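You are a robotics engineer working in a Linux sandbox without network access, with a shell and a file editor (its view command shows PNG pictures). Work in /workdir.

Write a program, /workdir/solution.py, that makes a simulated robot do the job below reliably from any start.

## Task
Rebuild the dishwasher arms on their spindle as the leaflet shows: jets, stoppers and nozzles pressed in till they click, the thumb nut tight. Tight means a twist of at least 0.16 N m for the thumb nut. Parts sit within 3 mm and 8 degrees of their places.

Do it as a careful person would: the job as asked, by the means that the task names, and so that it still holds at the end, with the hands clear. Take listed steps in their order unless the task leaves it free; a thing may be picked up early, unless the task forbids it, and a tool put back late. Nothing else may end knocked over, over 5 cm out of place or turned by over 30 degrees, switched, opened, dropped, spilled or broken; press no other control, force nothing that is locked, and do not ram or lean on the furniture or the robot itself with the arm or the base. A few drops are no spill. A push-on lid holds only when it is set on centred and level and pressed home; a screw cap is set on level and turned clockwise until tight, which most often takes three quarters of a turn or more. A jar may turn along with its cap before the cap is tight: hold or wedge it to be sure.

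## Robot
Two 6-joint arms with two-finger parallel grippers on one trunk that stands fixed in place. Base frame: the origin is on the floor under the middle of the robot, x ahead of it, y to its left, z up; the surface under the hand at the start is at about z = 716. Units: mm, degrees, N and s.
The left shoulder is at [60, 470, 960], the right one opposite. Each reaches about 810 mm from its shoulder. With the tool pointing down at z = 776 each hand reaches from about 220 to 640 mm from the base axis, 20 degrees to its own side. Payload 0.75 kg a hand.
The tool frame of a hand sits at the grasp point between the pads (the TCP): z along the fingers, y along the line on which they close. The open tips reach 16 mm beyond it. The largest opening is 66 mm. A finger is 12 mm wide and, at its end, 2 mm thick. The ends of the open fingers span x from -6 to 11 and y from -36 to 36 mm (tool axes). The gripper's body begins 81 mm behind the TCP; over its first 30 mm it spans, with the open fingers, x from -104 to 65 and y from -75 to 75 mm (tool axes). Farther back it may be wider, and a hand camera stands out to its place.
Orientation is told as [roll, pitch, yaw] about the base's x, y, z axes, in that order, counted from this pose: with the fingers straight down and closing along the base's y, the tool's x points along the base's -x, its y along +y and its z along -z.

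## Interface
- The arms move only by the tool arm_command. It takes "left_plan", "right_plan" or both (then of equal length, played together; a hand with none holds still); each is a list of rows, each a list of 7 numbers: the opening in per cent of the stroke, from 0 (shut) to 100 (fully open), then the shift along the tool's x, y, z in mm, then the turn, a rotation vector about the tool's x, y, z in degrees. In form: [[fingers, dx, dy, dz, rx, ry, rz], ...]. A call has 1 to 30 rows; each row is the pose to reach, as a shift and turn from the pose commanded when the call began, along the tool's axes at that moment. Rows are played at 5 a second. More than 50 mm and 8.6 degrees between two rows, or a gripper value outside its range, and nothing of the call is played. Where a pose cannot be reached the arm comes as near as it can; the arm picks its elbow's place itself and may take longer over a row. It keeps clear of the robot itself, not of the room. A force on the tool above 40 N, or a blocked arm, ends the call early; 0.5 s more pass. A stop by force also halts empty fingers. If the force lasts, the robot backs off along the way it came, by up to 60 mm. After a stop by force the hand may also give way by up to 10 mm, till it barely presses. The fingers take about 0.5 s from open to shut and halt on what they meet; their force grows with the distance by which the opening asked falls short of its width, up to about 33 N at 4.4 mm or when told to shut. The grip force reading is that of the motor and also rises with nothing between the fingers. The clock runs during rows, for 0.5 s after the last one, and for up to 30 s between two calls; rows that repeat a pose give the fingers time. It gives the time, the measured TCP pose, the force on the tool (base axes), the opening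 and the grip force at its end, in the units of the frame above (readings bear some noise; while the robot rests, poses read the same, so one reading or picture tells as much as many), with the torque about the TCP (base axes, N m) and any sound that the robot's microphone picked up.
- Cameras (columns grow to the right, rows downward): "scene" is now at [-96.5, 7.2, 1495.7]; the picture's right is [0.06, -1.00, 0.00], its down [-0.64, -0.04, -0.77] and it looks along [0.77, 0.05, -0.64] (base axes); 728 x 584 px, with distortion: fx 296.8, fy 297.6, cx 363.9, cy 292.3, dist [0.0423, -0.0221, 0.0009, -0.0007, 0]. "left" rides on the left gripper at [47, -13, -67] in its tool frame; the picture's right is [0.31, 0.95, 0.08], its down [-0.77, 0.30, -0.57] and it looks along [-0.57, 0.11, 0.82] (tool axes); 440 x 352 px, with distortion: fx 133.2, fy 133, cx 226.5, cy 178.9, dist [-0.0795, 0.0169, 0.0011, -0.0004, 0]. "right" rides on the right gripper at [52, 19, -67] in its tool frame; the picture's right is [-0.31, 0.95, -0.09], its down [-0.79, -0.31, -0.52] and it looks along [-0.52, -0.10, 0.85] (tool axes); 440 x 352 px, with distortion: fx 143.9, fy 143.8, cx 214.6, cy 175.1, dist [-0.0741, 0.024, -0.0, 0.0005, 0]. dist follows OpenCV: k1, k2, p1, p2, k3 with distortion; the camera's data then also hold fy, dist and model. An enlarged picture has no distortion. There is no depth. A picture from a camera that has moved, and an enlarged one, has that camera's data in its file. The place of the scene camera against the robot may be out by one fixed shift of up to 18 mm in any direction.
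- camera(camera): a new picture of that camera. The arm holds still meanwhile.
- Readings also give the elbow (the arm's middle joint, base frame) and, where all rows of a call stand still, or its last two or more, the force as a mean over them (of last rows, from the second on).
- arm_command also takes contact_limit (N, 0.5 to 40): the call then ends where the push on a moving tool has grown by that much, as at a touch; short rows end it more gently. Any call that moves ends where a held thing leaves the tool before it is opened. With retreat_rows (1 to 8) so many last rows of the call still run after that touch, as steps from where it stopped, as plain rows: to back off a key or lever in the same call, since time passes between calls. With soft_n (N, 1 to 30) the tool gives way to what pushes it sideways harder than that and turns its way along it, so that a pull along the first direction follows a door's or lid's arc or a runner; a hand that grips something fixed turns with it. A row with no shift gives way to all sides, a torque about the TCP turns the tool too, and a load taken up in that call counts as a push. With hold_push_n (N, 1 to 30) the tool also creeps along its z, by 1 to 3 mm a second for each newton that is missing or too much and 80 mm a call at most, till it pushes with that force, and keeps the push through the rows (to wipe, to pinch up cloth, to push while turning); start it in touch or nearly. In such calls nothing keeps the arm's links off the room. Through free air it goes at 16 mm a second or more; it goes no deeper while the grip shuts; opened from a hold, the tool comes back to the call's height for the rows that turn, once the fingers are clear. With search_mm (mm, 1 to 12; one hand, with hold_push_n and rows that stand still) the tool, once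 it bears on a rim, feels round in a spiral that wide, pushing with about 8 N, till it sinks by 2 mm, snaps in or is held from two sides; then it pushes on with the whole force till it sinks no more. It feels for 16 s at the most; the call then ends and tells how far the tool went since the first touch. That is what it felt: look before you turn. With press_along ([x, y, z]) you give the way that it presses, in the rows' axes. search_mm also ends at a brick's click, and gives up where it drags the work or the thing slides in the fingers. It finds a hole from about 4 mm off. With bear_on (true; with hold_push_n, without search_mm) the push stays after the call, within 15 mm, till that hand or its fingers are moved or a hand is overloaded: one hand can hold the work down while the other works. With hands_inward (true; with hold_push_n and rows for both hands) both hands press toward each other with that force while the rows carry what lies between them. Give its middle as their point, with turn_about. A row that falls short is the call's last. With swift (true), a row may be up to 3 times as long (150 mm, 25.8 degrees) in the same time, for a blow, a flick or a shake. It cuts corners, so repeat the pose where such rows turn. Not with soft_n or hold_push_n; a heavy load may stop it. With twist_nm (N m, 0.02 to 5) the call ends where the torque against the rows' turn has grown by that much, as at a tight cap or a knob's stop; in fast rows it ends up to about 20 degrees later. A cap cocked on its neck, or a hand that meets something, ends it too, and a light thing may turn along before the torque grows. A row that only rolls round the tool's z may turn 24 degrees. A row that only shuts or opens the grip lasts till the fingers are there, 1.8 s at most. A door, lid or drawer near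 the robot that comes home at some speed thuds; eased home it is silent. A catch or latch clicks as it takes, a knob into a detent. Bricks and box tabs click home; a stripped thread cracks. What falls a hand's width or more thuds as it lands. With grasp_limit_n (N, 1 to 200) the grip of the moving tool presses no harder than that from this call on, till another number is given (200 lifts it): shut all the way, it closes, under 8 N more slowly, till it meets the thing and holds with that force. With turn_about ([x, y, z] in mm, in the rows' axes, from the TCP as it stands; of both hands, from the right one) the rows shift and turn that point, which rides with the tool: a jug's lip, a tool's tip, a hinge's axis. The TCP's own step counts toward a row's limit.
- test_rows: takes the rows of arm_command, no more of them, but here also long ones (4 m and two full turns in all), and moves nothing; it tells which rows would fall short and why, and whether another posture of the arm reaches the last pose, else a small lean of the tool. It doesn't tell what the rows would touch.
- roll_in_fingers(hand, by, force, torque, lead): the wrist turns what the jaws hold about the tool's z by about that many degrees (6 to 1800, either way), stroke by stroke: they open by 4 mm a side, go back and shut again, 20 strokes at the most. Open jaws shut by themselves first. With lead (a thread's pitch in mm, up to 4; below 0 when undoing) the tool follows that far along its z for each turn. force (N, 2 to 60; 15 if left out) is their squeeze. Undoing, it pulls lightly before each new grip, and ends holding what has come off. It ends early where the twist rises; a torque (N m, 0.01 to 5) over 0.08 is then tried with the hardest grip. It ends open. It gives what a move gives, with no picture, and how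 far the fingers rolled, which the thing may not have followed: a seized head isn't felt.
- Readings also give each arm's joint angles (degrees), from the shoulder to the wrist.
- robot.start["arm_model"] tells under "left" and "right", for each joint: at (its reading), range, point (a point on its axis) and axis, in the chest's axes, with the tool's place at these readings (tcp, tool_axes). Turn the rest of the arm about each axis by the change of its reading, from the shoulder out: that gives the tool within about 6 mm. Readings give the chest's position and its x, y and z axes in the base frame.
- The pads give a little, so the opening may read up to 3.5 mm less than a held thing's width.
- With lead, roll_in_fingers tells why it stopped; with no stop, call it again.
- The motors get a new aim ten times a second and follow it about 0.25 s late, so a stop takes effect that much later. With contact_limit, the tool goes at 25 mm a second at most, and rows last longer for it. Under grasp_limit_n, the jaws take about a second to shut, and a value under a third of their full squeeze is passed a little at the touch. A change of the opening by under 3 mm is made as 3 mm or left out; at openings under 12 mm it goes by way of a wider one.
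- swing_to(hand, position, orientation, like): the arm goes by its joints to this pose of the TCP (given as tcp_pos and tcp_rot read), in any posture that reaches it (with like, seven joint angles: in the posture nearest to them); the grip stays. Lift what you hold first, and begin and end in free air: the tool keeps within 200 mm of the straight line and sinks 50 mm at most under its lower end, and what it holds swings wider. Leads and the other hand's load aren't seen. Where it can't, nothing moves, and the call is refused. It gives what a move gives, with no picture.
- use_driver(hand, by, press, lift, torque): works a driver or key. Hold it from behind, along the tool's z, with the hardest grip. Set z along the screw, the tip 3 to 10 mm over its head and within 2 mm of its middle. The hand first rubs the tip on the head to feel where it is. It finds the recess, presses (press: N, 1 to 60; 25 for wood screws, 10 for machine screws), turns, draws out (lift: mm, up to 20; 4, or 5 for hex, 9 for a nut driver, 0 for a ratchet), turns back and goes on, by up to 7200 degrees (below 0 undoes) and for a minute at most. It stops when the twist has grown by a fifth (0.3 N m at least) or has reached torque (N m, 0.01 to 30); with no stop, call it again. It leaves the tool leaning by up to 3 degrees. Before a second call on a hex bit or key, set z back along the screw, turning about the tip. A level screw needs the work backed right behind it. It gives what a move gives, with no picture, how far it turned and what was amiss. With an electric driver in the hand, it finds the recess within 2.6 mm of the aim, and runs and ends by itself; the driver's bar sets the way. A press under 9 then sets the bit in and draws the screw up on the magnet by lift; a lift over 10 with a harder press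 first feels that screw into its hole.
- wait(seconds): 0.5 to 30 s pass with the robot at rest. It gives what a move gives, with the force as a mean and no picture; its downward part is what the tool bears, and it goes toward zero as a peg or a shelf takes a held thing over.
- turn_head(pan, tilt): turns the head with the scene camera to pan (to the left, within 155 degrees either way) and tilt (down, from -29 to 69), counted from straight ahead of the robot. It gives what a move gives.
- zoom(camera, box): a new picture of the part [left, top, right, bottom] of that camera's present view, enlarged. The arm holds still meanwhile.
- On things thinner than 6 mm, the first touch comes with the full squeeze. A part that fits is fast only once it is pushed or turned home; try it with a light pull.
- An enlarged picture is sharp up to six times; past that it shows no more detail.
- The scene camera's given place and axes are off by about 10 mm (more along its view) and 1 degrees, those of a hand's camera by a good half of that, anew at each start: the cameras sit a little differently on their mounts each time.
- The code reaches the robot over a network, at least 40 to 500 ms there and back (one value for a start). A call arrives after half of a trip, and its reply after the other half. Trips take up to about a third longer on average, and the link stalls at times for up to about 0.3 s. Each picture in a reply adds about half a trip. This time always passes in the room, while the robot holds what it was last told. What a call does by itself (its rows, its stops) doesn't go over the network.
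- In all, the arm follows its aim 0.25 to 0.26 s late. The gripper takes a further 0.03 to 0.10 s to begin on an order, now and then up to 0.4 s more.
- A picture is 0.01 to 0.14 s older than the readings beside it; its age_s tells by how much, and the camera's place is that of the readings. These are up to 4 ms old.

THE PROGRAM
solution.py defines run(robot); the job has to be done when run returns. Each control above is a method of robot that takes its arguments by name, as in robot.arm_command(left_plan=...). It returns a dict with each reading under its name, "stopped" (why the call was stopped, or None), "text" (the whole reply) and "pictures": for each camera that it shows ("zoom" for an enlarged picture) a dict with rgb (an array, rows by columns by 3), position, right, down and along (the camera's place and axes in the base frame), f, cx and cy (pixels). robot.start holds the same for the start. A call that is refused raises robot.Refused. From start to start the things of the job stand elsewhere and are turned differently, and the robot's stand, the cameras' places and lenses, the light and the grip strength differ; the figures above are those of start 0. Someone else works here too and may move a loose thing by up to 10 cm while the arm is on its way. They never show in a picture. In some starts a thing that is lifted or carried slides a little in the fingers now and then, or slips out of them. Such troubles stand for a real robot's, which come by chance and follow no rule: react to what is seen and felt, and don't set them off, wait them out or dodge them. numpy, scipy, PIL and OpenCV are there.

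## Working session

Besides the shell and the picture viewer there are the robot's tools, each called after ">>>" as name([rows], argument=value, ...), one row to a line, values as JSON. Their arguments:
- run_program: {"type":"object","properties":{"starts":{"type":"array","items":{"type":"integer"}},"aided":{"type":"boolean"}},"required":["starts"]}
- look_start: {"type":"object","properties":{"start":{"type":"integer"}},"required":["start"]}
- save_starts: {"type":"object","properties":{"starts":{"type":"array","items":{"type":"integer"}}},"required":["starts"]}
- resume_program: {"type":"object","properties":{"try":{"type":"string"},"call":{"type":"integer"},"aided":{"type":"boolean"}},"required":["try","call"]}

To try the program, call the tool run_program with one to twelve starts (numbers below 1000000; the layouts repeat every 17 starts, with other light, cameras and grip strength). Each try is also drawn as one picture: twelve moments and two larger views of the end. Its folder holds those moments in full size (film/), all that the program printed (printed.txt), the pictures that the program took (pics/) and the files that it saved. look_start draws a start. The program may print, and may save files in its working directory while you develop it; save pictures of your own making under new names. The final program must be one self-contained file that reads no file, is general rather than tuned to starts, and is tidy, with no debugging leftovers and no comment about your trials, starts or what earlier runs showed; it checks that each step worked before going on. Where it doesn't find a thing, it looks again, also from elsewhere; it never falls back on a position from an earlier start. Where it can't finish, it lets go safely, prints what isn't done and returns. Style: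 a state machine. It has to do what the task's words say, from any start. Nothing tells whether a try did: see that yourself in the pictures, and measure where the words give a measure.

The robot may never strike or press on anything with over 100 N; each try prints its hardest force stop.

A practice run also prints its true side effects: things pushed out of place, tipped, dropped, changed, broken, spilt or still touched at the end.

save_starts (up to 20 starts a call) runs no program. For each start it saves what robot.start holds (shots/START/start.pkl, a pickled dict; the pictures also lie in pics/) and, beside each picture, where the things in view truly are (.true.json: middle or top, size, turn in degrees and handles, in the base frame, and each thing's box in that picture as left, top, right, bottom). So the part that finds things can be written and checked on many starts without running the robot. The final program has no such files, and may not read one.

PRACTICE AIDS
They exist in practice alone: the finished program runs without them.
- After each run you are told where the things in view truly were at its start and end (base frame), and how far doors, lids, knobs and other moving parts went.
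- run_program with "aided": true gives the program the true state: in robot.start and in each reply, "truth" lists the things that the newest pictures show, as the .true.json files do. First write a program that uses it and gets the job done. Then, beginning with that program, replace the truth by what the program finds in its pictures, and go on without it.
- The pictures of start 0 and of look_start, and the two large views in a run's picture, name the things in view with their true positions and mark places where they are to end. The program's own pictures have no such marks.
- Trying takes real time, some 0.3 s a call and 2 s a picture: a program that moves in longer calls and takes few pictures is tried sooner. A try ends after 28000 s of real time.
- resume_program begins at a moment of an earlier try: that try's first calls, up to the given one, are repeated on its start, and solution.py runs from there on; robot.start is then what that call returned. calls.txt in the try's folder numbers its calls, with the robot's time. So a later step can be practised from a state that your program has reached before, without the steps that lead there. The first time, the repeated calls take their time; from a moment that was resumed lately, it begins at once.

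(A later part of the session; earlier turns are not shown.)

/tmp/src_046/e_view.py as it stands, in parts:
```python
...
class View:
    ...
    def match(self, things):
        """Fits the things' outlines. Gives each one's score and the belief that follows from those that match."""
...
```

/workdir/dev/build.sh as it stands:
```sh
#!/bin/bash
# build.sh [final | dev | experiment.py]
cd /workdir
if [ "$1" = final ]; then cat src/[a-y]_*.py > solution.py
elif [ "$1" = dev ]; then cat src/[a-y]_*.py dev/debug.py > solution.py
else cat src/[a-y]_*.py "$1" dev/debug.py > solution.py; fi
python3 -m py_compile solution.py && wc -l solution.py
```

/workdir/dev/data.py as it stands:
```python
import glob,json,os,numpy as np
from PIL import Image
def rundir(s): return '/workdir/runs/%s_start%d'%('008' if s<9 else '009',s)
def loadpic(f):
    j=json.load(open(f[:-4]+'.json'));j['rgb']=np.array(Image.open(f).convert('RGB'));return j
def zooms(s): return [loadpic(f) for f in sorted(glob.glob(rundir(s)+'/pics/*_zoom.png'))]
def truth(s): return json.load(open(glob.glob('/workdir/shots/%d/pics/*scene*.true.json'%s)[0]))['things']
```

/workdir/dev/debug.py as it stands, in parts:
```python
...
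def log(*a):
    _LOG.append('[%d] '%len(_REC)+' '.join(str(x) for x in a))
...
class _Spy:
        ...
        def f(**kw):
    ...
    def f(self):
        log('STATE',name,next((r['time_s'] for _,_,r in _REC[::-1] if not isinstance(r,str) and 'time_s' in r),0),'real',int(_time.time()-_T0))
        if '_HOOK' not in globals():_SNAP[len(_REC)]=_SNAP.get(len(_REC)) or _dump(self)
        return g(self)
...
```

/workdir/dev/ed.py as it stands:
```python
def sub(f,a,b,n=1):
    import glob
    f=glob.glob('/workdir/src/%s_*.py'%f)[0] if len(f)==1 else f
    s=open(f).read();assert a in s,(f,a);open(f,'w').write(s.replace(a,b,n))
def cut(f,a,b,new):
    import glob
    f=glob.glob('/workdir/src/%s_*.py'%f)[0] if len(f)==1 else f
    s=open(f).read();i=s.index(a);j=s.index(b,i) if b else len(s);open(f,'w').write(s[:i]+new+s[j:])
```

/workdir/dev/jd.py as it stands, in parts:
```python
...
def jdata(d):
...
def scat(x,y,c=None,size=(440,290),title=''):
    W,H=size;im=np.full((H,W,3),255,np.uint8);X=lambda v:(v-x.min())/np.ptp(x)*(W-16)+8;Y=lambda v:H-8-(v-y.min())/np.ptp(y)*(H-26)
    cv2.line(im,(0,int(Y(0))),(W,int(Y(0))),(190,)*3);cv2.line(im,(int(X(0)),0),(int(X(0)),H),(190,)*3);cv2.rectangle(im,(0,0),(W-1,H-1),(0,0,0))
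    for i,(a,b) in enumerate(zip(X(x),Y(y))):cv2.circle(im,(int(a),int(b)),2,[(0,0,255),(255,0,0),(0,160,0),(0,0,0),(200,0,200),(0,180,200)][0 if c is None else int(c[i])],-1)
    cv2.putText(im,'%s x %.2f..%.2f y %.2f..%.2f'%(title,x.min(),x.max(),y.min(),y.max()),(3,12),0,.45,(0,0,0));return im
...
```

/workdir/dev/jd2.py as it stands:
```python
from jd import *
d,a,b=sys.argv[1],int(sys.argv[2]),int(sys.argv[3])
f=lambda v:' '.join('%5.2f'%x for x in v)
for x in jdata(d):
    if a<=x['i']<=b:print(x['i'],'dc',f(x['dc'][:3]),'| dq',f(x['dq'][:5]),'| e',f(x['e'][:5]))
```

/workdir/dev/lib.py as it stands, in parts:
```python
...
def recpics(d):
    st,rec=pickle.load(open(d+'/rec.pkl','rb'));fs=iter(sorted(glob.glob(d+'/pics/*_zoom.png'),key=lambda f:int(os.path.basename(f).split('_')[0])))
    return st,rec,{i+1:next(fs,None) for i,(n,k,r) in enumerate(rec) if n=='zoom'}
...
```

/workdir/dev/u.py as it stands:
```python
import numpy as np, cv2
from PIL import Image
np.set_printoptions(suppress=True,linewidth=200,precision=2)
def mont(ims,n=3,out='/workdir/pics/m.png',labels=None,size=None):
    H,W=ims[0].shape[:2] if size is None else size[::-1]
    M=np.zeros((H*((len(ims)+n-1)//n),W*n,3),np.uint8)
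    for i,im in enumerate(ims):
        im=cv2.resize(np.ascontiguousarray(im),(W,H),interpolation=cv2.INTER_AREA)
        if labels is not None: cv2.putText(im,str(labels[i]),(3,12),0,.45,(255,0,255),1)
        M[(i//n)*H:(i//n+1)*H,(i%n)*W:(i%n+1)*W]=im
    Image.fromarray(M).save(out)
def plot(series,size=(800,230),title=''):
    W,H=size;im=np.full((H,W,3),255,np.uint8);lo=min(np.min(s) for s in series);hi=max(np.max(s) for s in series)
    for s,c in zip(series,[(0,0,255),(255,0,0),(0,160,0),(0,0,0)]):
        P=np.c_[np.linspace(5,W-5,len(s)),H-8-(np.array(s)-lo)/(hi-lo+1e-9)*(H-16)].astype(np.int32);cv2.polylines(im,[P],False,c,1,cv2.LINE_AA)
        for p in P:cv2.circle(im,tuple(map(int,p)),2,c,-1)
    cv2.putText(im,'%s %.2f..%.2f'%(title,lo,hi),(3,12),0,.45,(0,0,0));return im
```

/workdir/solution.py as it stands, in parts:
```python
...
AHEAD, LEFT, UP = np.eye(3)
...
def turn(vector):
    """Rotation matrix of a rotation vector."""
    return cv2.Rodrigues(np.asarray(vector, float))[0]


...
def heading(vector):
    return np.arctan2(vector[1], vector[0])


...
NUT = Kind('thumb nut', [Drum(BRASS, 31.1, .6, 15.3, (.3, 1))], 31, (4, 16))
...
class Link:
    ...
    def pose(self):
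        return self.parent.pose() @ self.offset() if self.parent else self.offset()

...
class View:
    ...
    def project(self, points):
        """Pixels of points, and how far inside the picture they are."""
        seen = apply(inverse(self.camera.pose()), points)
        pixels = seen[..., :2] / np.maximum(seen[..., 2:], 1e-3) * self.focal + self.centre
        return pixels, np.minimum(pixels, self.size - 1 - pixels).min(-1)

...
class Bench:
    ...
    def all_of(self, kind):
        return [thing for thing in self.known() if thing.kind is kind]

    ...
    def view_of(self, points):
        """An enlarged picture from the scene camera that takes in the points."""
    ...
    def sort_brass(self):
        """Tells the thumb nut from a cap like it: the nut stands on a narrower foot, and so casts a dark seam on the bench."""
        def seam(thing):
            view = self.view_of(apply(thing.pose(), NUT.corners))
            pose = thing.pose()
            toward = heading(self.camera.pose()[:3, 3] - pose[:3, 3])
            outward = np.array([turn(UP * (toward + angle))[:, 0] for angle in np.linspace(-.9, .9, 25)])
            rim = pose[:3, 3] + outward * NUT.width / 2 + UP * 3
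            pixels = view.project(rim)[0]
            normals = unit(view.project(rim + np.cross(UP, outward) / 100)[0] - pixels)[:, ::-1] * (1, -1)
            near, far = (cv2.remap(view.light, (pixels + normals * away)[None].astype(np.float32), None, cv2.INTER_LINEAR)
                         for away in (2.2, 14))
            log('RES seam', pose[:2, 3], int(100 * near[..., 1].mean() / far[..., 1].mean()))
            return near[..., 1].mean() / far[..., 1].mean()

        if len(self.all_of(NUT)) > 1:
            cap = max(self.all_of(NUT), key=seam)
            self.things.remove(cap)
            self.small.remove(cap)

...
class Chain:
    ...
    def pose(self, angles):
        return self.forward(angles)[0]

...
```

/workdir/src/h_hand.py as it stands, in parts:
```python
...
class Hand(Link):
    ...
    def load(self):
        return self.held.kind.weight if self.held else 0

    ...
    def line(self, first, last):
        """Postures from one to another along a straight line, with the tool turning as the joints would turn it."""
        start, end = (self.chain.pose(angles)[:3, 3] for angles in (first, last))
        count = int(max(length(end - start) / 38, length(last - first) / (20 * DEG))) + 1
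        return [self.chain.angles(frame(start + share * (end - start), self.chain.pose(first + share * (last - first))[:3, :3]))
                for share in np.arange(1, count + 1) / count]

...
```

>>> run_program(starts=[13], aided=true)

```text
start 13: the program ran to its end; ended at 36 s after 21 calls; force stops 0; side effects: none; picture: runs/048_start13/film.png
truly, at the start (base frame, mm): thrust washer middle [635.0, 89.0, 730.0], turned -109.0 degrees; wash arm middle [555.0, -173.0, 740.0], turned -84.0 degrees; spacer bush middle [496.0, -478.0, 735.0], turned -111.0 degrees; rinse arm middle [626.0, -174.0, 737.0], turned -80.0 degrees; wash jet middle [463.0, 78.0, 744.0], turned -47.0 degrees; wash jet middle [367.0, -330.0, 745.0], turned -148.0 degrees; wash jet middle [407.0, 107.0, 744.0], turned 89.0 degrees; wash jet middle [420.0, 65.0, 744.0], turned 163.0 degrees; wash jet middle [311.0, -360.0, 744.0], turned 149.0 degrees; wash jet middle [324.0, -318.0, 744.0], turned 90.0 degrees; clean-out stopper middle [410.0, -343.0, 744.0], turned 57.0 degrees; clean-out stopper middle [398.0, -385.0, 744.0], turned -157.0 degrees; rinse nozzle middle [355.0, -373.0, 744.0], turned -84.0 degrees; rinse nozzle middle [450.0, 120.0, 744.0], turned 122.0 degrees; rinse nozzle middle [364.0, 94.0, 744.0], turned 169.0 degrees; rinse nozzle middle [377.0, 52.0, 744.0], turned -87.0 degrees
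truly, at the end (base frame, mm): thrust washer middle [635.0, 89.0, 730.0], turned -109.0 degrees; wash arm middle [555.0, -173.0, 740.0], turned -84.0 degrees; spacer bush middle [496.0, -478.0, 735.0], turned -111.0 degrees; rinse arm middle [626.0, -174.0, 737.0], turned -80.0 degrees; wash jet middle [463.0, 78.0, 744.0], turned -47.0 degrees; wash jet middle [367.0, -330.0, 745.0], turned -148.0 degrees; wash jet middle [407.0, 107.0, 744.0], turned 89.0 degrees; wash jet middle [420.0, 65.0, 744.0], turned 163.0 degrees; wash jet middle [311.0, -360.0, 744.0], turned 149.0 degrees; wash jet middle [324.0, -318.0, 744.0], turned 90.0 degrees; clean-out stopper middle [410.0, -343.0, 744.0], turned 57.0 degrees; clean-out stopper middle [398.0, -385.0, 744.0], turned -157.0 degrees; rinse nozzle middle [355.0, -373.0, 744.0], turned -84.0 degrees; rinse nozzle middle [450.0, 120.0, 744.0], turned 122.0 degrees; rinse nozzle middle [364.0, 94.0, 744.0], turned 169.0 degrees; rinse nozzle middle [377.0, 52.0, 744.0], turned -87.0 degrees
```

```bash
cd /workdir; dev/sm 048
```

```text
048_start13
[6] q [40.9 -32.0 44.5 4.4 67.8 -6.8]
[7] 18 [56 -31 49 5 38 -3.] [425 81 864.] [-10 -21 2.] 
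[12] q [40.9 -31.4 43.5 4.3 68.7 -6.4]
[13] 2 [41 -31 45 5 68 -6.] [488 -78 842.] [4 3 5.] 
[14] 4 [41 -31 48 4 64 -6.] [487 -80 830.] [6 4 4.] 
[15] 6 [43 -31 49 4 61 -6.] [480 -62 827.] [14 12 -2.] 
[16] 8 [46 -32 49 4 56 -5.] [469 -27 843.] [15 15 -4.] 
[17] 10 [49 -32 50 5 50 -5.] [455 5 846.] [4 5 -2.] 
[18] 12 [52 -32 50 5 45 -4.] [441 40 858.] [-9 -14 1.] 
[19] 14 [55 -32 49 5 40 -4.] [427 71 863.] [-12 -17 3.] 
[20] 16 [56 -31 48 5 38 -3.] [427 84 863.] [-10 -22 2.] 
[21] 18 [56 -31 48 5 38 -3.] [427 84 863.] [-13 -24 0.] 
```

```bash
cd /workdir/dev && cat jd.py; python3 -c "import matplotlib;print(matplotlib.__version__)"
```

```text
from lib import *
def rd(r,h):return frame(r[h+'_tcp_pos'],Rotation.from_euler('xyz',r[h+'_tcp_rot'],degrees=True).as_matrix()@FINGERS_DOWN)
def jdata(d):
    st,rec=pickle.load(open('/workdir/runs/'+d+'/rec.pkl','rb'));out=[];aim={};prev={}
    ch={h:Chain(st['arm_model'][h],st['chest position']) for h in('left','right')}
    for i,(n,k,r) in enumerate(rec):
        if isinstance(r,str):continue
        if n=='swing_to':
            h=k['hand'];aim[h]=frame(k['position'],Rotation.from_euler('xyz',k['orientation'],degrees=True).as_matrix()@FINGERS_DOWN);prev[h]=ch[h].angles(rd(r,h))
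        if n=='arm_command':
            h='left' if 'left_plan' in k else 'right'
            if h not in aim:continue
            if r['stopped'] or 'hold_push_n' in k:del aim[h];continue
            rows=np.array(k[h+'_plan']);a0=aim[h];aim[h]=a0@frame(rows[-1,1:4],turn(rows[-1,4:]*DEG))
            c=ch[h];q=c.angles(rd(r,h));qc=c.angles(aim[h]);_,pl,ax=c.forward(q)
            J=np.c_[np.cross(ax,pl[-1]-pl[:-1])/1000,ax];tau=J@np.r_[r[h+'_wrist_force'],r[h+'_ft_torque']]
            out.append(dict(i=i+1,h=h,q=q/DEG,e=(qc-q)/DEG,dq=(q-prev[h])/DEG,dc=(qc-c.angles(a0))/DEG,tau=tau,g=c.error_terms(q)[1]+USUAL_TORQUES,n=len(rows),w=r[h+'_gripper_width'],F=np.array(r[h+'_wrist_force'])));prev[h]=q
    return out
def scat(x,y,c=None,size=(440,290),title=''):
    W,H=size;im=np.full((H,W,3),255,np.uint8);X=lambda v:(v-x.min())/np.ptp(x)*(W-16)+8;Y=lambda v:H-8-(v-y.min())/np.ptp(y)*(H-26)
    cv2.line(im,(0,int(Y(0))),(W,int(Y(0))),(190,)*3);cv2.line(im,(int(X(0)),0),(int(X(0)),H),(190,)*3);cv2.rectangle(im,(0,0),(W-1,H-1),(0,0,0))
    for i,(a,b) in enumerate(zip(X(x),Y(y))):cv2.circle(im,(int(a),int(b)),2,[(0,0,255),(255,0,0),(0,160,0),(0,0,0),(200,0,200),(0,180,200)][0 if c is None else int(c[i])],-1)
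    cv2.putText(im,'%s x %.2f..%.2f y %.2f..%.2f'%(title,x.min(),x.max(),y.min(),y.max()),(3,12),0,.45,(0,0,0));return im
if __name__=='__main__':
    D=[[x for x in jdata(d) if x['h']=='right'] for d in('011_start1','011_start2')];c=np.concatenate([[i]*len(d) for i,d in enumerate(D)]);D=sum(D,[])
    A=lambda k:np.array([x[k] for x in D]);ims=[]
    for j in range(6):ims.append(scat(np.clip(A('dq')[:,j],-3,3),A('e')[:,j],c,title='e vs dq %d'%j))
    for j in range(6):ims.append(scat(A('tau')[:,j],A('e')[:,j],c,title='e vs tau %d'%j))
    mont(ims,3)Traceback (most recent call last):
  File "<string>", line 1, in <module>
    import matplotlib;print(matplotlib.__version__)
    ^^^^^^^^^^^^^^^^^
ModuleNotFoundError: No module named 'matplotlib'
```

```bash
cd /workdir/dev && python3 - <<'P'
from jd import *
ims=[]
for s in(0,1,3,5,13,16):
    D=[x for x in jdata('047_start%d'%s) if x['h']=='right' and abs(x['dq'][1])>.3 and abs(x['e'][1])<9 and x['q'][4]>0]
    A=lambda k:np.array([x[k] for x in D]);c=(A('dq')[:,1]<0)*1+2*((A('w')>45.5)&(A('w')<48.5))
    im=scat(np.r_[A('g')[:,1],2,12],np.r_[-A('e')[:,1],-2,8],np.r_[c,3,3],title='s%d'%s)
    for v in(2,4,6):cv2.line(im,(0,int(282-(v+2)*26.4)),(440,int(282-(v+2)*26.4)),(220,)*3)
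    cv2.line(im,(8,int(282-3.16*26.4)),(432,int(282-5.96*26.4)),(0,0,0));ims.append(im)
mont(ims,3)
P
```

```text
(no output)
```

View /workdir/pics/m.png

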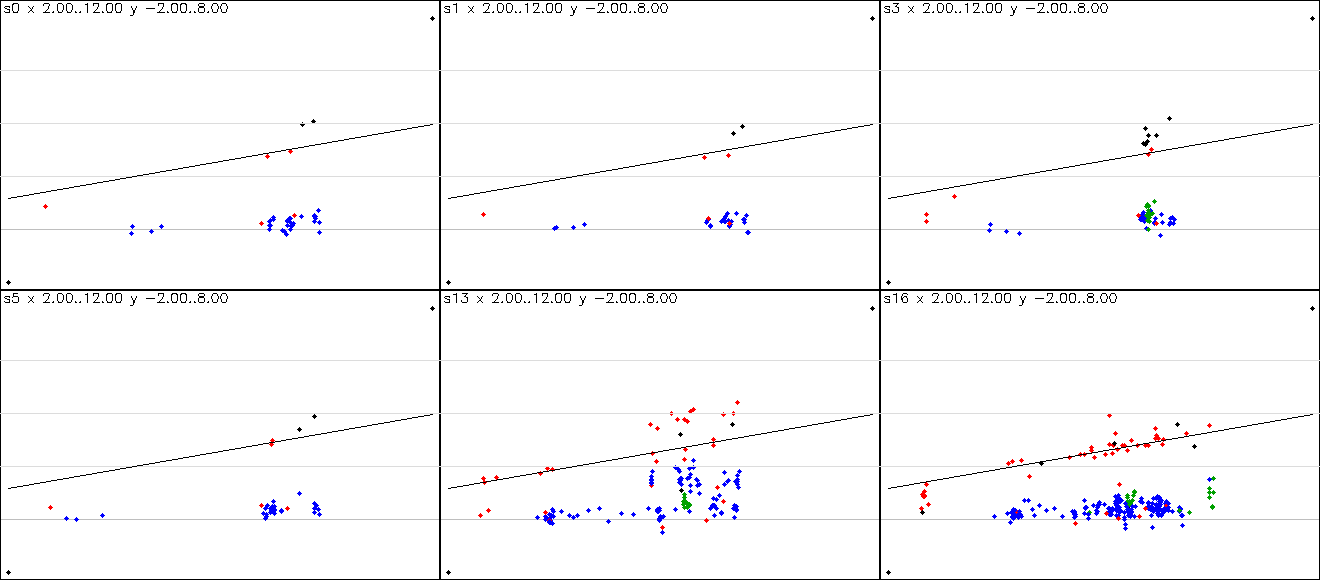

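```bash
cd /workdir/dev && python3 - <<'P'
from jd import *
D=[x for x in jdata('047_start13') if x['h']=='right' and x['dq'][1]>.3 and x['dq'][2]>.2]
print([(x['i'],round(float(x['e'][1]),1),round(float(x['e'][2]),1)) for x in D[::7]])
st,rec=pickle.load(open('/workdir/runs/047_start13/rec.pkl','rb'))
import collections,re
C=collections.Counter()
for s in (0,1,3,5,13,16):
  st,rec=pickle.load(open('/workdir/runs/047_start%d/rec.pkl'%s,'rb'))
  for i,(n,k,r) in enumerate(rec):
    if n!='zoom' and not isinstance(r,str):
        for l in r['text'].split('\n'):
            if not re.match('time_s|left|right|chest|head|stops so|heard|truth',l):C[re.sub(r'[\d.]+','N',l)[:230]]+=1
print(C)
P
./lg 047_start13 520 543 'see' | grep -v wait | cut -c1-100 | tail -12
```

```text
[(13, -0.1, 0.4), (112, -0.5, 0.2), (148, -0.7, -0.3), (185, -0.7, -0.3), (230, -0.0, 0.3), (262, -0.1, -0.1), (363, 0.0, -0.3), (547, -1.4, -0.7), (580, -1.5, -0.4), (915, -1.9, 0.2)]
Counter({'taken': 6, 'stopped in row N (right hand): the force on the tool passed its limit at N N (the readings are from after the stop); the commanded pose is now the measured one': 6, 'stopped in row N (right hand): the arm was blocked; the commanded pose is now the measured one': 1})
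[530] pull 8.6 2.6 10.5 [3. 2. -10.] [9 0 6 0 0 0 -73 141]
[532] pull 8.7 2.6 10.5 [2. 2. -10.] [9 0 6 0 0 0 -73 141]
[534] pull 8.8 2.4 10.5 [3. 1. -10.] [9 0 6 0 0 0 -73 141]
[536] pull 8.9 2.3 10.5 [3. 2. -10.] [9 0 6 0 0 0 -73 141]
[538] pull 11.8 0.9 12.1 [2. 0. -8.] [12 0 7 1 0 0 -73 142]
[538] RES drawn after 58
[539] r 2 [0 7 -2 -14] -> [400.2 -134.6 786.9] F [5 6 -8] w 16.1 
[539] STATE insert 964.0 real 1690
[540] r 8 [0 -20 -160 -54] -> [490.9 -264.9 854.8] F [-9 -4 3] w 16.1 
[541] r 2 [0 -1 5 12] -> [490.3 -262.7 844.8] F [4 1 6] w 16.1 
[542] stage 42 [-3.7 -3.6 -12.5]
[543] r 1 [0 -3 4 4] -> [489.0 -260.1 840.6] F [0 -1 6] w 16.1 
```

```bash
cd /workdir/dev && python3 - <<'P'
from jd import *
for run,a,b in(('047_start13',325,356),('047_start13',408,440),('047_start13',584,610),('047_start16',292,319)):
  st,rec=pickle.load(open('/workdir/runs/%s/rec.pkl'%run,'rb'))
  print([(x['i'],round(rec[x['i']-1][1]['right_plan'][-1][3],1),round(float(x['e'][1]),1),round(float(x['e'][2]),1),round(x['F'][2])) for x in jdata(run) if x['h']=='right' and a<x['i']<b][:12])
D=[x for x in jdata('047_start13') if x['h']=='right' and x['dq'][1]>.2 and 300<x['i']<800]
print(*['%d:%.1f'%(x['i'],x['e'][1]) for x in D[::2]])
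P
```

```text
[(346, -7.0, -3.4, -1.1, -19)]
[(411, -16.5, -3.7, -0.9, -7), (414, -2.8, -3.9, -1.0, -9), (417, -2.9, -4.2, -1.2, -10), (420, -2.7, -4.5, -1.0, -11), (423, -0.3, -4.4, -1.0, -10), (426, -0.1, -4.4, -1.1, -10), (429, -0.2, -4.4, -1.1, -10), (432, -0.1, -4.3, -1.0, -11)]
[(587, -14.2, -3.4, -0.9, -6), (590, -2.3, -3.6, -1.2, -9), (593, -2.4, -3.9, -1.2, -9), (596, -2.2, -4.2, -1.1, -12), (599, -0.2, -4.2, -1.0, -12), (602, -0.2, -4.2, -0.9, -11), (605, -0.2, -4.3, -0.8, -11), (608, -0.3, -4.2, -0.9, -11)]
[(295, -3.5, -4.0, -0.8, -18), (298, -2.9, -4.1, -0.8, -18), (317, -5.8, -3.9, -1.0, -20)]
306:-0.4 309:-0.3 313:-0.3 317:-0.3 359:-0.1 365:0.1 371:-0.2 383:-0.1 395:-1.0 398:-1.7 406:-1.9 543:-1.3 547:-1.4 557:-1.5 572:-1.5 576:-1.4 580:-1.5 740:-1.9 749:-1.7 767:-1.9
```

```bash
cd /workdir/dev && python3 jd2.py 047_start13 385 398;  ./lg 047_start13 387 398 'see\|STATE\|push' | cut -c1-100; python3 - <<'P'
import pickle,numpy as np
st,rec=pickle.load(open('/workdir/runs/047_start13/rec.pkl','rb'))
for i in(391,393,394,395):print(i,rec[i-1][2].get('time_s'),np.round(rec[i-1][1].get('right_plan',[[0]*7]))[-3:,1:].astype(int).tolist())
P
```

```text
385 dc  0.00  0.92  0.20 | dq -0.07  0.35 -0.06 -0.14 -0.89 | e  0.15  0.50 -0.07 -0.15 -0.42
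387 dc -0.00  0.59  0.24 | dq  0.00  0.01  0.16 -0.26 -0.57 | e  0.14  1.07  0.01  0.16 -0.12
389 dc -0.02  0.44  0.19 | dq -0.12 -0.03  0.30  0.24 -0.57 | e  0.24  1.54 -0.10  0.13  0.57
391 dc -0.24 -2.42 -0.12 | dq -0.06 -0.05  0.10  0.25 -0.05 | e  0.06 -0.83 -0.32 -0.31  0.17
392 dc  0.00  0.00  0.00 | dq -0.14 -0.14  0.13 -0.13 -0.08 | e  0.20 -0.69 -0.45 -0.18  0.25
393 dc -0.18 -5.06 -1.26 | dq  0.06 -3.58 -0.72 -0.11  4.40 | e -0.05 -2.17 -0.98  0.18  0.26
395 dc 20.60 11.29 -14.13 | dq 20.39 10.15 -13.63  1.93  6.39 | e  0.17 -1.03 -1.49 -0.51  0.57
396 dc  0.44  0.59  1.58 | dq  0.41  0.83  1.31  0.05 -2.14 | e  0.20 -1.27 -1.22 -0.56  0.62
398 dc  0.21  0.35  0.08 | dq  0.27  0.78  0.02 -0.03 -0.07 | e  0.14 -1.70 -1.16 -0.39  0.33
[387] r 1 [0 2 0 6] -> [479.7 -299.5 800.5] F [4 1 17] w 16.1 
[389] r 1 [0 3 0 4] -> [479.9 -299.7 799.5] F [11 3 20] w 16.3 {'heard': 'snap'}
[390] RES pressed 16 [2.2 -0.9 -0.8] 0.2 snap
[391] r 3 [0 -9 -2 -20] -> [479.5 -299.6 799.5] F [15 7 2] w 16.3 
[392] r 2 [44 0 0 0] -> [479.9 -301.0 800.1] F [10 4 2] w 29.4 
[393] r 4 [44 -5 -1 -46] -> [478.3 -301.5 831.5] F [-1 -1 -9] w 29.4 
[394] PLAN jet (95 0 10) 0.3 ('right' 0)
[395] r 8 [44 0 179 29] -> [416.6 -136.9 808.8] F [1 0 4] w 29.4 
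[396] r 2 [44 4 3 13] -> [412.1 -136.2 795.7] F [3 2 4] w 29.4 
[397] stage 42 [-4.9 -3.3 -13.5]
[398] r 1 [44 1 2 3] -> [409.0 -136.1 789.0] F [-6 -6 3] w 29.4 
391 549.4 [[-3, -1, -7, 0, -1, 0], [-6, -2, -13, 0, -2, 0], [-9, -2, -20, 0, -3, 0]]
393 552.5 [[-3, 0, -23, 0, -1, 0], [-4, -1, -34, 0, -1, 0], [-5, -1, -46, 0, -2, 0]]
394 None [[0, 0, 0, 0, 0, 0]]
395 556.2 [[-9, 182, -11, -2, 1, -6], [-5, 180, 9, -1, 3, -6], [0, 179, 29, -1, 4, -6]]
```

```bash
cd /workdir/dev && for s in 13 16 0 1 5; do grep "stage 42" ../runs/047_start$s/log.txt | sed 's/[][]/ /g' | awk '{printf "%s:%d ",$1,$6}' | cut -c1-420; echo; done; python3 - <<'P'
import pickle,numpy as np
st,rec=pickle.load(open('/workdir/runs/047_start13/rec.pkl','rb'))
print(np.round(rec[394][1]['right_plan']).astype(int)[:,1:].tolist(),[(rec[i][2]['right_joint angles'],rec[i][2]['left_tcp_pos']) for i in(392,394)])
P
```

```text
34:-5 51:1 70:5 86:-2 129:-1 147:0 178:1 225:2 253:4 292:-3 308:0 360:0 397:-13 542:-12 573:-11 742:-15 796:0 814:1 832:-12 849:-15 879:0 897:0 916:-14 933:-17 974:4 993:5 1001:5 1009:3 1017:7 1034:7 1051:6 1061:6 1071:7 1080:8 1098:8 1115:6 1125:6 1135:6 1144:8 1161:8 1178:5 1188:4 1198:5 1206:6 1223:5 1240:6 1250:7 1260:6 1269:6 1286:8 1303:5 1313:7 1323:4 1332:8 1349:7 1366:7 1376:5 1386:6 1395:8 1412:8 1429:7 143

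34:-1 51:2 69:0 86:-2 131:-1 148:1 193:2 221:3 259:0 275:2 323:0 374:1 424:0 461:1 509:0 545:2 563:0 581:0 597:-1 623:4 642:0 673:4 692:0 730:0 748:0 778:-1 796:0 851:1 868:0 886:-2 904:0 957:-7 981:-3 998:-6 1057:3 1075:0 1112:0 1130:-4 1149:-1 1165:0 1213:0 1231:-2 1250:-1 1266:0 1314:4 1333:1 

33:-3 50:0 69:1 87:0 130:0 150:11 203:9 221:12 260:10 278:13 311:11 329:13 369:8 399:7 437:-1 453:13 500:14 541:14 593:10 628:14 682:15 724:13 742:14 780:0 799:0 828:0 845:1 863:10 880:15 928:16 945:13 996:11 1014:14 1077:9 1095:8 1187:9 1205:10 1257:8 1274:10 1292:10 1389:5 1405:10 

32:3 48:0 66:0 83:0 125:0 144:17 219:11 251:12 296:-4 312:16 360:17 403:17 450:-2 466:9 502:9 558:1 576:0 594:9 610:11 656:2 675:-2 709:3 728:-1 765:2 783:0 819:10 837:10 913:-1 931:1 965:0 982:1 1001:9 1019:10 1061:6 1078:10 1131:10 1149:9 1189:1 1207:0 1225:9 1241:11 1308:6 1326:3 1345:11 1361:12 

33:-6 50:0 70:4 86:-2 142:-4 161:10 209:7 227:11 262:8 280:13 325:8 343:14 386:10 404:13 431:11 466:10 517:0 533:11 589:12 667:10 702:13 749:12 799:11 817:13 865:12 919:11 965:9 984:12 1002:13 1060:1 1077:-2 1112:10 1129:14 1181:10 1199:13 1258:5 1276:11 1325:7 1343:12 1393:12 1421:12 1447:10 1465:9 1483:11 1517:13 1547:13 1576:5 1608:11 1626:13 1668:12 1702:11 1746:6 1765:11 1781:11 

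[[2, 0, -8, 0, 0, 0], [0, 36, -8, 0, 0, -1], [-2, 73, -8, -1, 1, -2], [-4, 109, -9, -1, 1, -3], [-7, 145, -10, -1, 1, -5], [-9, 182, -11, -2, 1, -6], [-5, 180, 9, -1, 3, -6], [0, 179, 29, -1, 4, -6]] [([22.0, 29.4, 0.0, 93.1, -0.2, 57.8, 1.0], [352.1, -42.7, 756.0]), ([42.4, 39.5, 0.0, 79.5, 1.8, 64.3, 14.9], [352.6, -42.8, 756.9])]
```

```bash
cd /workdir/dev && python3 - <<'P'
from lib import *
import re
ims=[];lab=[]
for s in(0,1,2,3,4,5,6,8,13,16):
    d='/workdir/runs/047_start%d'%s;st,rec,f=recpics(d)
    for l in open(d+'/log.txt'):
        if 'seam' in l:
            n=int(re.match(r'\[(\d+)',l)[1]);im=np.array(Image.open(f[n]).convert('RGB'));h,w=im.shape[:2]
            ims.append(cv2.resize((255*(im[h//2-48:h//2+48,w//2-48:w//2+48]/255)**.7).astype(np.uint8),(220,220),interpolation=cv2.INTER_CUBIC));lab.append('%d %s'%(s,re.sub(r'\.\d+| +(?= )','',l.split('seam')[1]).strip()))
mont(ims,6,labels=lab)
P
```

```text
(no output)
```

View /workdir/pics/m.png

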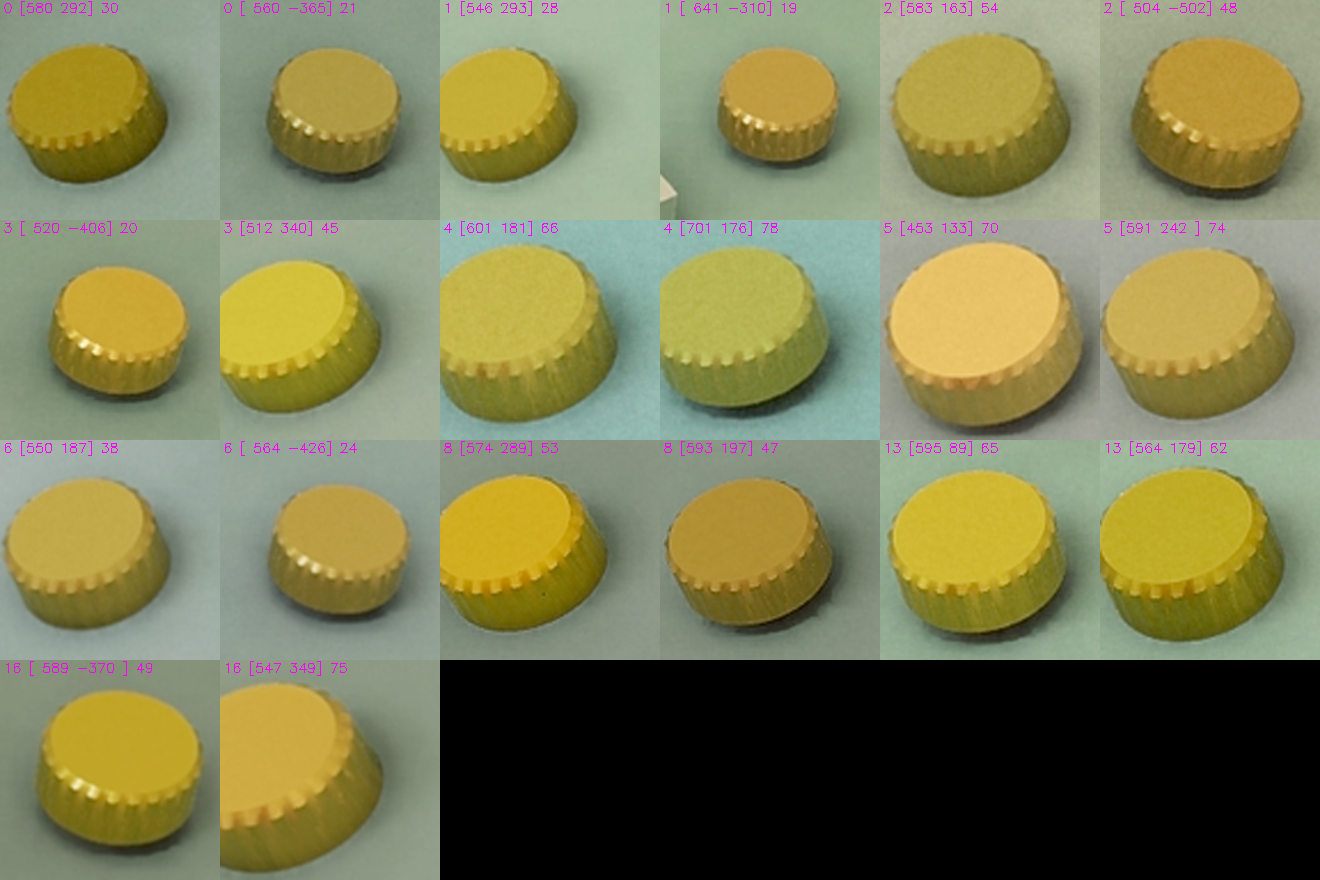

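```bash
cd /workdir/dev && python3 - <<'P'
from ed import *
cut('g','        def seam(thing):','        if len(self.all_of(NUT)) > 1','''        def seam(thing):
            middle = thing.pose()[:3, 3]
            view = self.view_of(middle + NUT.corners)
            toward = heading(self.camera.pose()[:3, 3] - middle)
            rim = [middle + turn(UP * (toward + angle))[:, 0] * NUT.width / 2 for angle in np.linspace(-.8, .8, 25)]
            pixels = view.project(rim + np.linspace(8, -6, 40)[:, None, None] * UP)[0]
            red = cv2.blur(cv2.remap(view.light[..., 0], pixels.astype(np.float32), None, cv2.INTER_LINEAR), (5, 2))
            log('RES seam', middle[:2].round(), round(np.median(red.min(0) / np.minimum(red[:6].mean(0), red[-6:].mean(0))), 2))
            return np.median(red.min(0) / np.minimum(red[:6].mean(0), red[-6:].mean(0)))

''')
P
./build.sh dev >/dev/null; for s in 0 1 2 3 4 5 6 8 13 16; do SOL=/workdir/solution.py python3 rp.py 047_start$s 13 >/dev/null; echo $s $(grep seam /tmp/replay.txt | sed 's/.*seam//'); done; P='close\|far\|TROU' L=900 ./ov 047_start{2,4,6,8} | sed 's/close //g;s/clean-out //g;s/rinse //g;s/wash //g'
```

```text
0
1
2
3
4
5
6
8
13
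16
047_start2: 255 stopper (465.0 -408.0 732.0) 90 -149 [716.0 748.0]|255 far nozzle (236.0 -402.0 728.0) 90|257 nozzle (397.0 -294.0 731.0) 180 -165 [720.0 742.0]|259 stopper (436.0 -281.0 731.0) 68 -49 [713.0 750.0]|261 jet (413.0 -96.0 731.0) 180 117 [720.0 742.0]|263 jet (516.0 -46.0 729.0) 90 -125 [717.0 742.0]|265 thrust washer (487.0 -20.0 723.0) 180 171 [720.0 726.0]|268 nozzle (350.0 36.0 728.0) 90 -159 [720.0 735.0]|268 far spacer bush (632.0 38.0 728.0) 0|

047_start4: 258 stopper (465.0 -369.0 727.0) 90 -85 [712.0 742.0]|260 nozzle (425.0 -290.0 727.0) 180 166 [716.0 738.0]|262 spacer bush (567.0 -279.0 728.0) 90 -28 [711.0 744.0]|264 nozzle (483.0 -253.0 723.0) 90 53 [713.0 733.0]|264 far stopper (584.0 -120.0 727.0) 0|266 jet (343.0 -89.0 727.0) 180 -6 [716.0 738.0]|268 jet (500.0 -67.0 725.0) 90 -95 [712.0 738.0]|271 thrust washer (534.0 0.0 719.0) 0 -42 [716.0 722.0]|276 nozzle (437.0 50.0 727.0) 180 140 [716.0 738.0]|

047_start6: 258 nozzle (403.0 -398.0 727.0) 180 111 [716.0 738.0]|260 stopper (422.0 -346.0 727.0) 180 -121 [716.0 738.0|262 stopper (513.0 -190.0 727.0) 68 -43 [708.0 746.0]|262 far jet (523.0 -138.0 725.0) 90|262 far nozzle (446.0 -88.0 724.0) 90|264 nozzle (542.0 -39.0 724.0) 90 -154 [715.0 732.0]|267 thrust washer (566.0 36.0 732.0) 60 -47 [712.0 751.0]|269 jet (391.0 48.0 725.0) 90 54 [713.0 737.0]|269 far spacer bush (696.0 167.0 728.0) 90|

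047_start8: 250 spacer bush (578.0 -354.0 734.0) 0 -67 [726.0 742.0]|252 nozzle (440.0 -291.0 733.0) 90 94 [723.0 744.0]|254 jet (536.0 -284.0 737.0) 180 157 [726.0 748.0]|256 nozzle (420.0 -265.0 737.0) 180 -171 [726.0 748.0]|258 jet (455.0 -262.0 735.0) 90 -101 [722.0 747.0]|260 stopper (492.0 -25.0 737.0) 180 -180 [726.0 748.0]|262 thrust washer (519.0 16.0 743.0) 90 75 [725.0 760.0]|265 nozzle (366.0 58.0 733.0) 90 -174 [723.0 744.0]|265 far stopper (460.0 60.0 737.0) 68|
Traceback (most recent call last):
  File "/workdir/dev/rp.py", line 26, in <module>
    try:G.get('_jobrun',G['Job'].run)(job)
        ~~~~~~~~~~~~~~~~~~~~~~~~~~~~~^^^^^
  File "solution.py", line 1565, in run
    self.state = getattr(self, self.state.name.lower())()
                 ~~~~~~~~~~~~~~~~~~~~~~~~~~~~~~~~~~~~~~^^
  File "solution.py", line 1975, in f
    return g(self)
  File "solution.py", line 1586, in prepare
    self.bench.survey()
    ~~~~~~~~~~~~~~~~~^^
  File "solution.py", line 769, in survey
    views = [self.view_of(TILE_CORNERS + (x, y, 0)) for x, y in TILES]
             ~~~~~~~~~~~~^^^^^^^^^^^^^^^^^^^^^^^^^^
  File "solution.py", line 761, in view_of
    size = np.array(self.scene['rgb'].shape[1::-1])
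                    ~~~~~~~~~~^^^^^^^
KeyError: 'rgb'
Traceback (most recent call last):
  File "/workdir/dev/rp.py", line 26, in <module>
    try:G.get('_jobrun',G['Job'].run)(job)
        ~~~~~~~~~~~~~~~~~~~~~~~~~~~~~^^^^^
  File "solution.py", line 1565, in run
    self.state = getattr(self, self.state.name.lower())()
                 ~~~~~~~~~~~~~~~~~~~~~~~~~~~~~~~~~~~~~~^^
  File "solution.py", line 1975, in f
    return g(self)
  File "solution.py", line 1586, in prepare
    self.bench.survey()
    ~~~~~~~~~~~~~~~~~^^
  File "solution.py", line 769, in survey
    views = [self.view_of(TILE_CORNERS + (x, y, 0)) for x, y in TILES]
             ~~~~~~~~~~~~^^^^^^^^^^^^^^^^^^^^^^^^^^
  File "solution.py", line 761, in view_of
    size = np.array(self.scene['rgb'].shape[1::-1])
                    ~~~~~~~~~~^^^^^^^
KeyError: 'rgb'
Traceback (most recent call last):
  File "/workdir/dev/rp.py", line 26, in <module>
    try:G.get('_jobrun',G['Job'].run)(job)
        ~~~~~~~~~~~~~~~~~~~~~~~~~~~~~^^^^^
  File "solution.py", line 1565, in run
    self.state = getattr(self, self.state.name.lower())()
                 ~~~~~~~~~~~~~~~~~~~~~~~~~~~~~~~~~~~~~~^^
  File "solution.py", line 1975, in f
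    return g(self)
  File "solution.py", line 1586, in prepare
    self.bench.survey()
    ~~~~~~~~~~~~~~~~~^^
  File "solution.py", line 769, in survey
    views = [self.view_of(TILE_CORNERS + (x, y, 0)) for x, y in TILES]
             ~~~~~~~~~~~~^^^^^^^^^^^^^^^^^^^^^^^^^^
  File "solution.py", line 761, in view_of
    size = np.array(self.scene['rgb'].shape[1::-1])
                    ~~~~~~~~~~^^^^^^^
KeyError: 'rgb'
Traceback (most recent call last):
  File "/workdir/dev/rp.py", line 26, in <module>
    try:G.get('_jobrun',G['Job'].run)(job)
        ~~~~~~~~~~~~~~~~~~~~~~~~~~~~~^^^^^
  File "solution.py", line 1565, in run
    self.state = getattr(self, self.state.name.lower())()
                 ~~~~~~~~~~~~~~~~~~~~~~~~~~~~~~~~~~~~~~^^
  File "solution.py", line 1975, in f
    return g(self)
  File "solution.py", line 1586, in prepare
    self.bench.survey()
    ~~~~~~~~~~~~~~~~~^^
  File "solution.py", line 769, in survey
    views = [self.view_of(TILE_CORNERS + (x, y, 0)) for x, y in TILES]
             ~~~~~~~~~~~~^^^^^^^^^^^^^^^^^^^^^^^^^^
  File "solution.py", line 761, in view_of
    size = np.array(self.scene['rgb'].shape[1::-1])
                    ~~~~~~~~~~^^^^^^^
KeyError: 'rgb'
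Traceback (most recent call last):
  File "/workdir/dev/rp.py", line 26, in <module>
    try:G.get('_jobrun',G['Job'].run)(job)
        ~~~~~~~~~~~~~~~~~~~~~~~~~~~~~^^^^^
  File "solution.py", line 1565, in run
    self.state = getattr(self, self.state.name.lower())()
                 ~~~~~~~~~~~~~~~~~~~~~~~~~~~~~~~~~~~~~~^^
  File "solution.py", line 1975, in f
    return g(self)
  File "solution.py", line 1586, in prepare
    self.bench.survey()
    ~~~~~~~~~~~~~~~~~^^
  File "solution.py", line 769, in survey
    views = [self.view_of(TILE_CORNERS + (x, y, 0)) for x, y in TILES]
             ~~~~~~~~~~~~^^^^^^^^^^^^^^^^^^^^^^^^^^
  File "solution.py", line 761, in view_of
    size = np.array(self.scene['rgb'].shape[1::-1])
                    ~~~~~~~~~~^^^^^^^
KeyError: 'rgb'
Traceback (most recent call last):
  File "/workdir/dev/rp.py", line 26, in <module>
    try:G.get('_jobrun',G['Job'].run)(job)
        ~~~~~~~~~~~~~~~~~~~~~~~~~~~~~^^^^^
  File "solution.py", line 1565, in run
    self.state = getattr(self, self.state.name.lower())()
                 ~~~~~~~~~~~~~~~~~~~~~~~~~~~~~~~~~~~~~~^^
  File "solution.py", line 1975, in f
    return g(self)
  File "solution.py", line 1586, in prepare
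    self.bench.survey()
    ~~~~~~~~~~~~~~~~~^^
  File "solution.py", line 769, in survey
    views = [self.view_of(TILE_CORNERS + (x, y, 0)) for x, y in TILES]
             ~~~~~~~~~~~~^^^^^^^^^^^^^^^^^^^^^^^^^^
  File "solution.py", line 761, in view_of
    size = np.array(self.scene['rgb'].shape[1::-1])
                    ~~~~~~~~~~^^^^^^^
KeyError: 'rgb'
Traceback (most recent call last):
  File "/workdir/dev/rp.py", line 26, in <module>
    try:G.get('_jobrun',G['Job'].run)(job)
        ~~~~~~~~~~~~~~~~~~~~~~~~~~~~~^^^^^
  File "solution.py", line 1565, in run
    self.state = getattr(self, self.state.name.lower())()
                 ~~~~~~~~~~~~~~~~~~~~~~~~~~~~~~~~~~~~~~^^
  File "solution.py", line 1975, in f
    return g(self)
  File "solution.py", line 1586, in prepare
    self.bench.survey()
    ~~~~~~~~~~~~~~~~~^^
  File "solution.py", line 769, in survey
    views = [self.view_of(TILE_CORNERS + (x, y, 0)) for x, y in TILES]
             ~~~~~~~~~~~~^^^^^^^^^^^^^^^^^^^^^^^^^^
  File "solution.py", line 761, in view_of
    size = np.array(self.scene['rgb'].shape[1::-1])
                    ~~~~~~~~~~^^^^^^^
KeyError: 'rgb'
Traceback (most recent call last):
  File "/workdir/dev/rp.py", line 26, in <module>
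    try:G.get('_jobrun',G['Job'].run)(job)
        ~~~~~~~~~~~~~~~~~~~~~~~~~~~~~^^^^^
  File "solution.py", line 1565, in run
    self.state = getattr(self, self.state.name.lower())()
                 ~~~~~~~~~~~~~~~~~~~~~~~~~~~~~~~~~~~~~~^^
  File "solution.py", line 1975, in f
    return g(self)
  File "solution.py", line 1586, in prepare
    self.bench.survey()
    ~~~~~~~~~~~~~~~~~^^
  File "solution.py", line 769, in survey
    views = [self.view_of(TILE_CORNERS + (x, y, 0)) for x, y in TILES]
             ~~~~~~~~~~~~^^^^^^^^^^^^^^^^^^^^^^^^^^
  File "solution.py", line 761, in view_of
    size = np.array(self.scene['rgb'].shape[1::-1])
                    ~~~~~~~~~~^^^^^^^
KeyError: 'rgb'
Traceback (most recent call last):
  File "/workdir/dev/rp.py", line 26, in <module>
    try:G.get('_jobrun',G['Job'].run)(job)
        ~~~~~~~~~~~~~~~~~~~~~~~~~~~~~^^^^^
  File "solution.py", line 1565, in run
    self.state = getattr(self, self.state.name.lower())()
                 ~~~~~~~~~~~~~~~~~~~~~~~~~~~~~~~~~~~~~~^^
  File "solution.py", line 1975, in f
    return g(self)
  File "solution.py", line 1586, in prepare
    self.bench.survey()
    ~~~~~~~~~~~~~~~~~^^
  File "solution.py", line 769, in survey
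    views = [self.view_of(TILE_CORNERS + (x, y, 0)) for x, y in TILES]
             ~~~~~~~~~~~~^^^^^^^^^^^^^^^^^^^^^^^^^^
  File "solution.py", line 761, in view_of
    size = np.array(self.scene['rgb'].shape[1::-1])
                    ~~~~~~~~~~^^^^^^^
KeyError: 'rgb'
Traceback (most recent call last):
  File "/workdir/dev/rp.py", line 26, in <module>
    try:G.get('_jobrun',G['Job'].run)(job)
        ~~~~~~~~~~~~~~~~~~~~~~~~~~~~~^^^^^
  File "solution.py", line 1565, in run
    self.state = getattr(self, self.state.name.lower())()
                 ~~~~~~~~~~~~~~~~~~~~~~~~~~~~~~~~~~~~~~^^
  File "solution.py", line 1975, in f
    return g(self)
  File "solution.py", line 1586, in prepare
    self.bench.survey()
    ~~~~~~~~~~~~~~~~~^^
  File "solution.py", line 769, in survey
    views = [self.view_of(TILE_CORNERS + (x, y, 0)) for x, y in TILES]
             ~~~~~~~~~~~~^^^^^^^^^^^^^^^^^^^^^^^^^^
  File "solution.py", line 761, in view_of
    size = np.array(self.scene['rgb'].shape[1::-1])
                    ~~~~~~~~~~^^^^^^^
KeyError: 'rgb'
```

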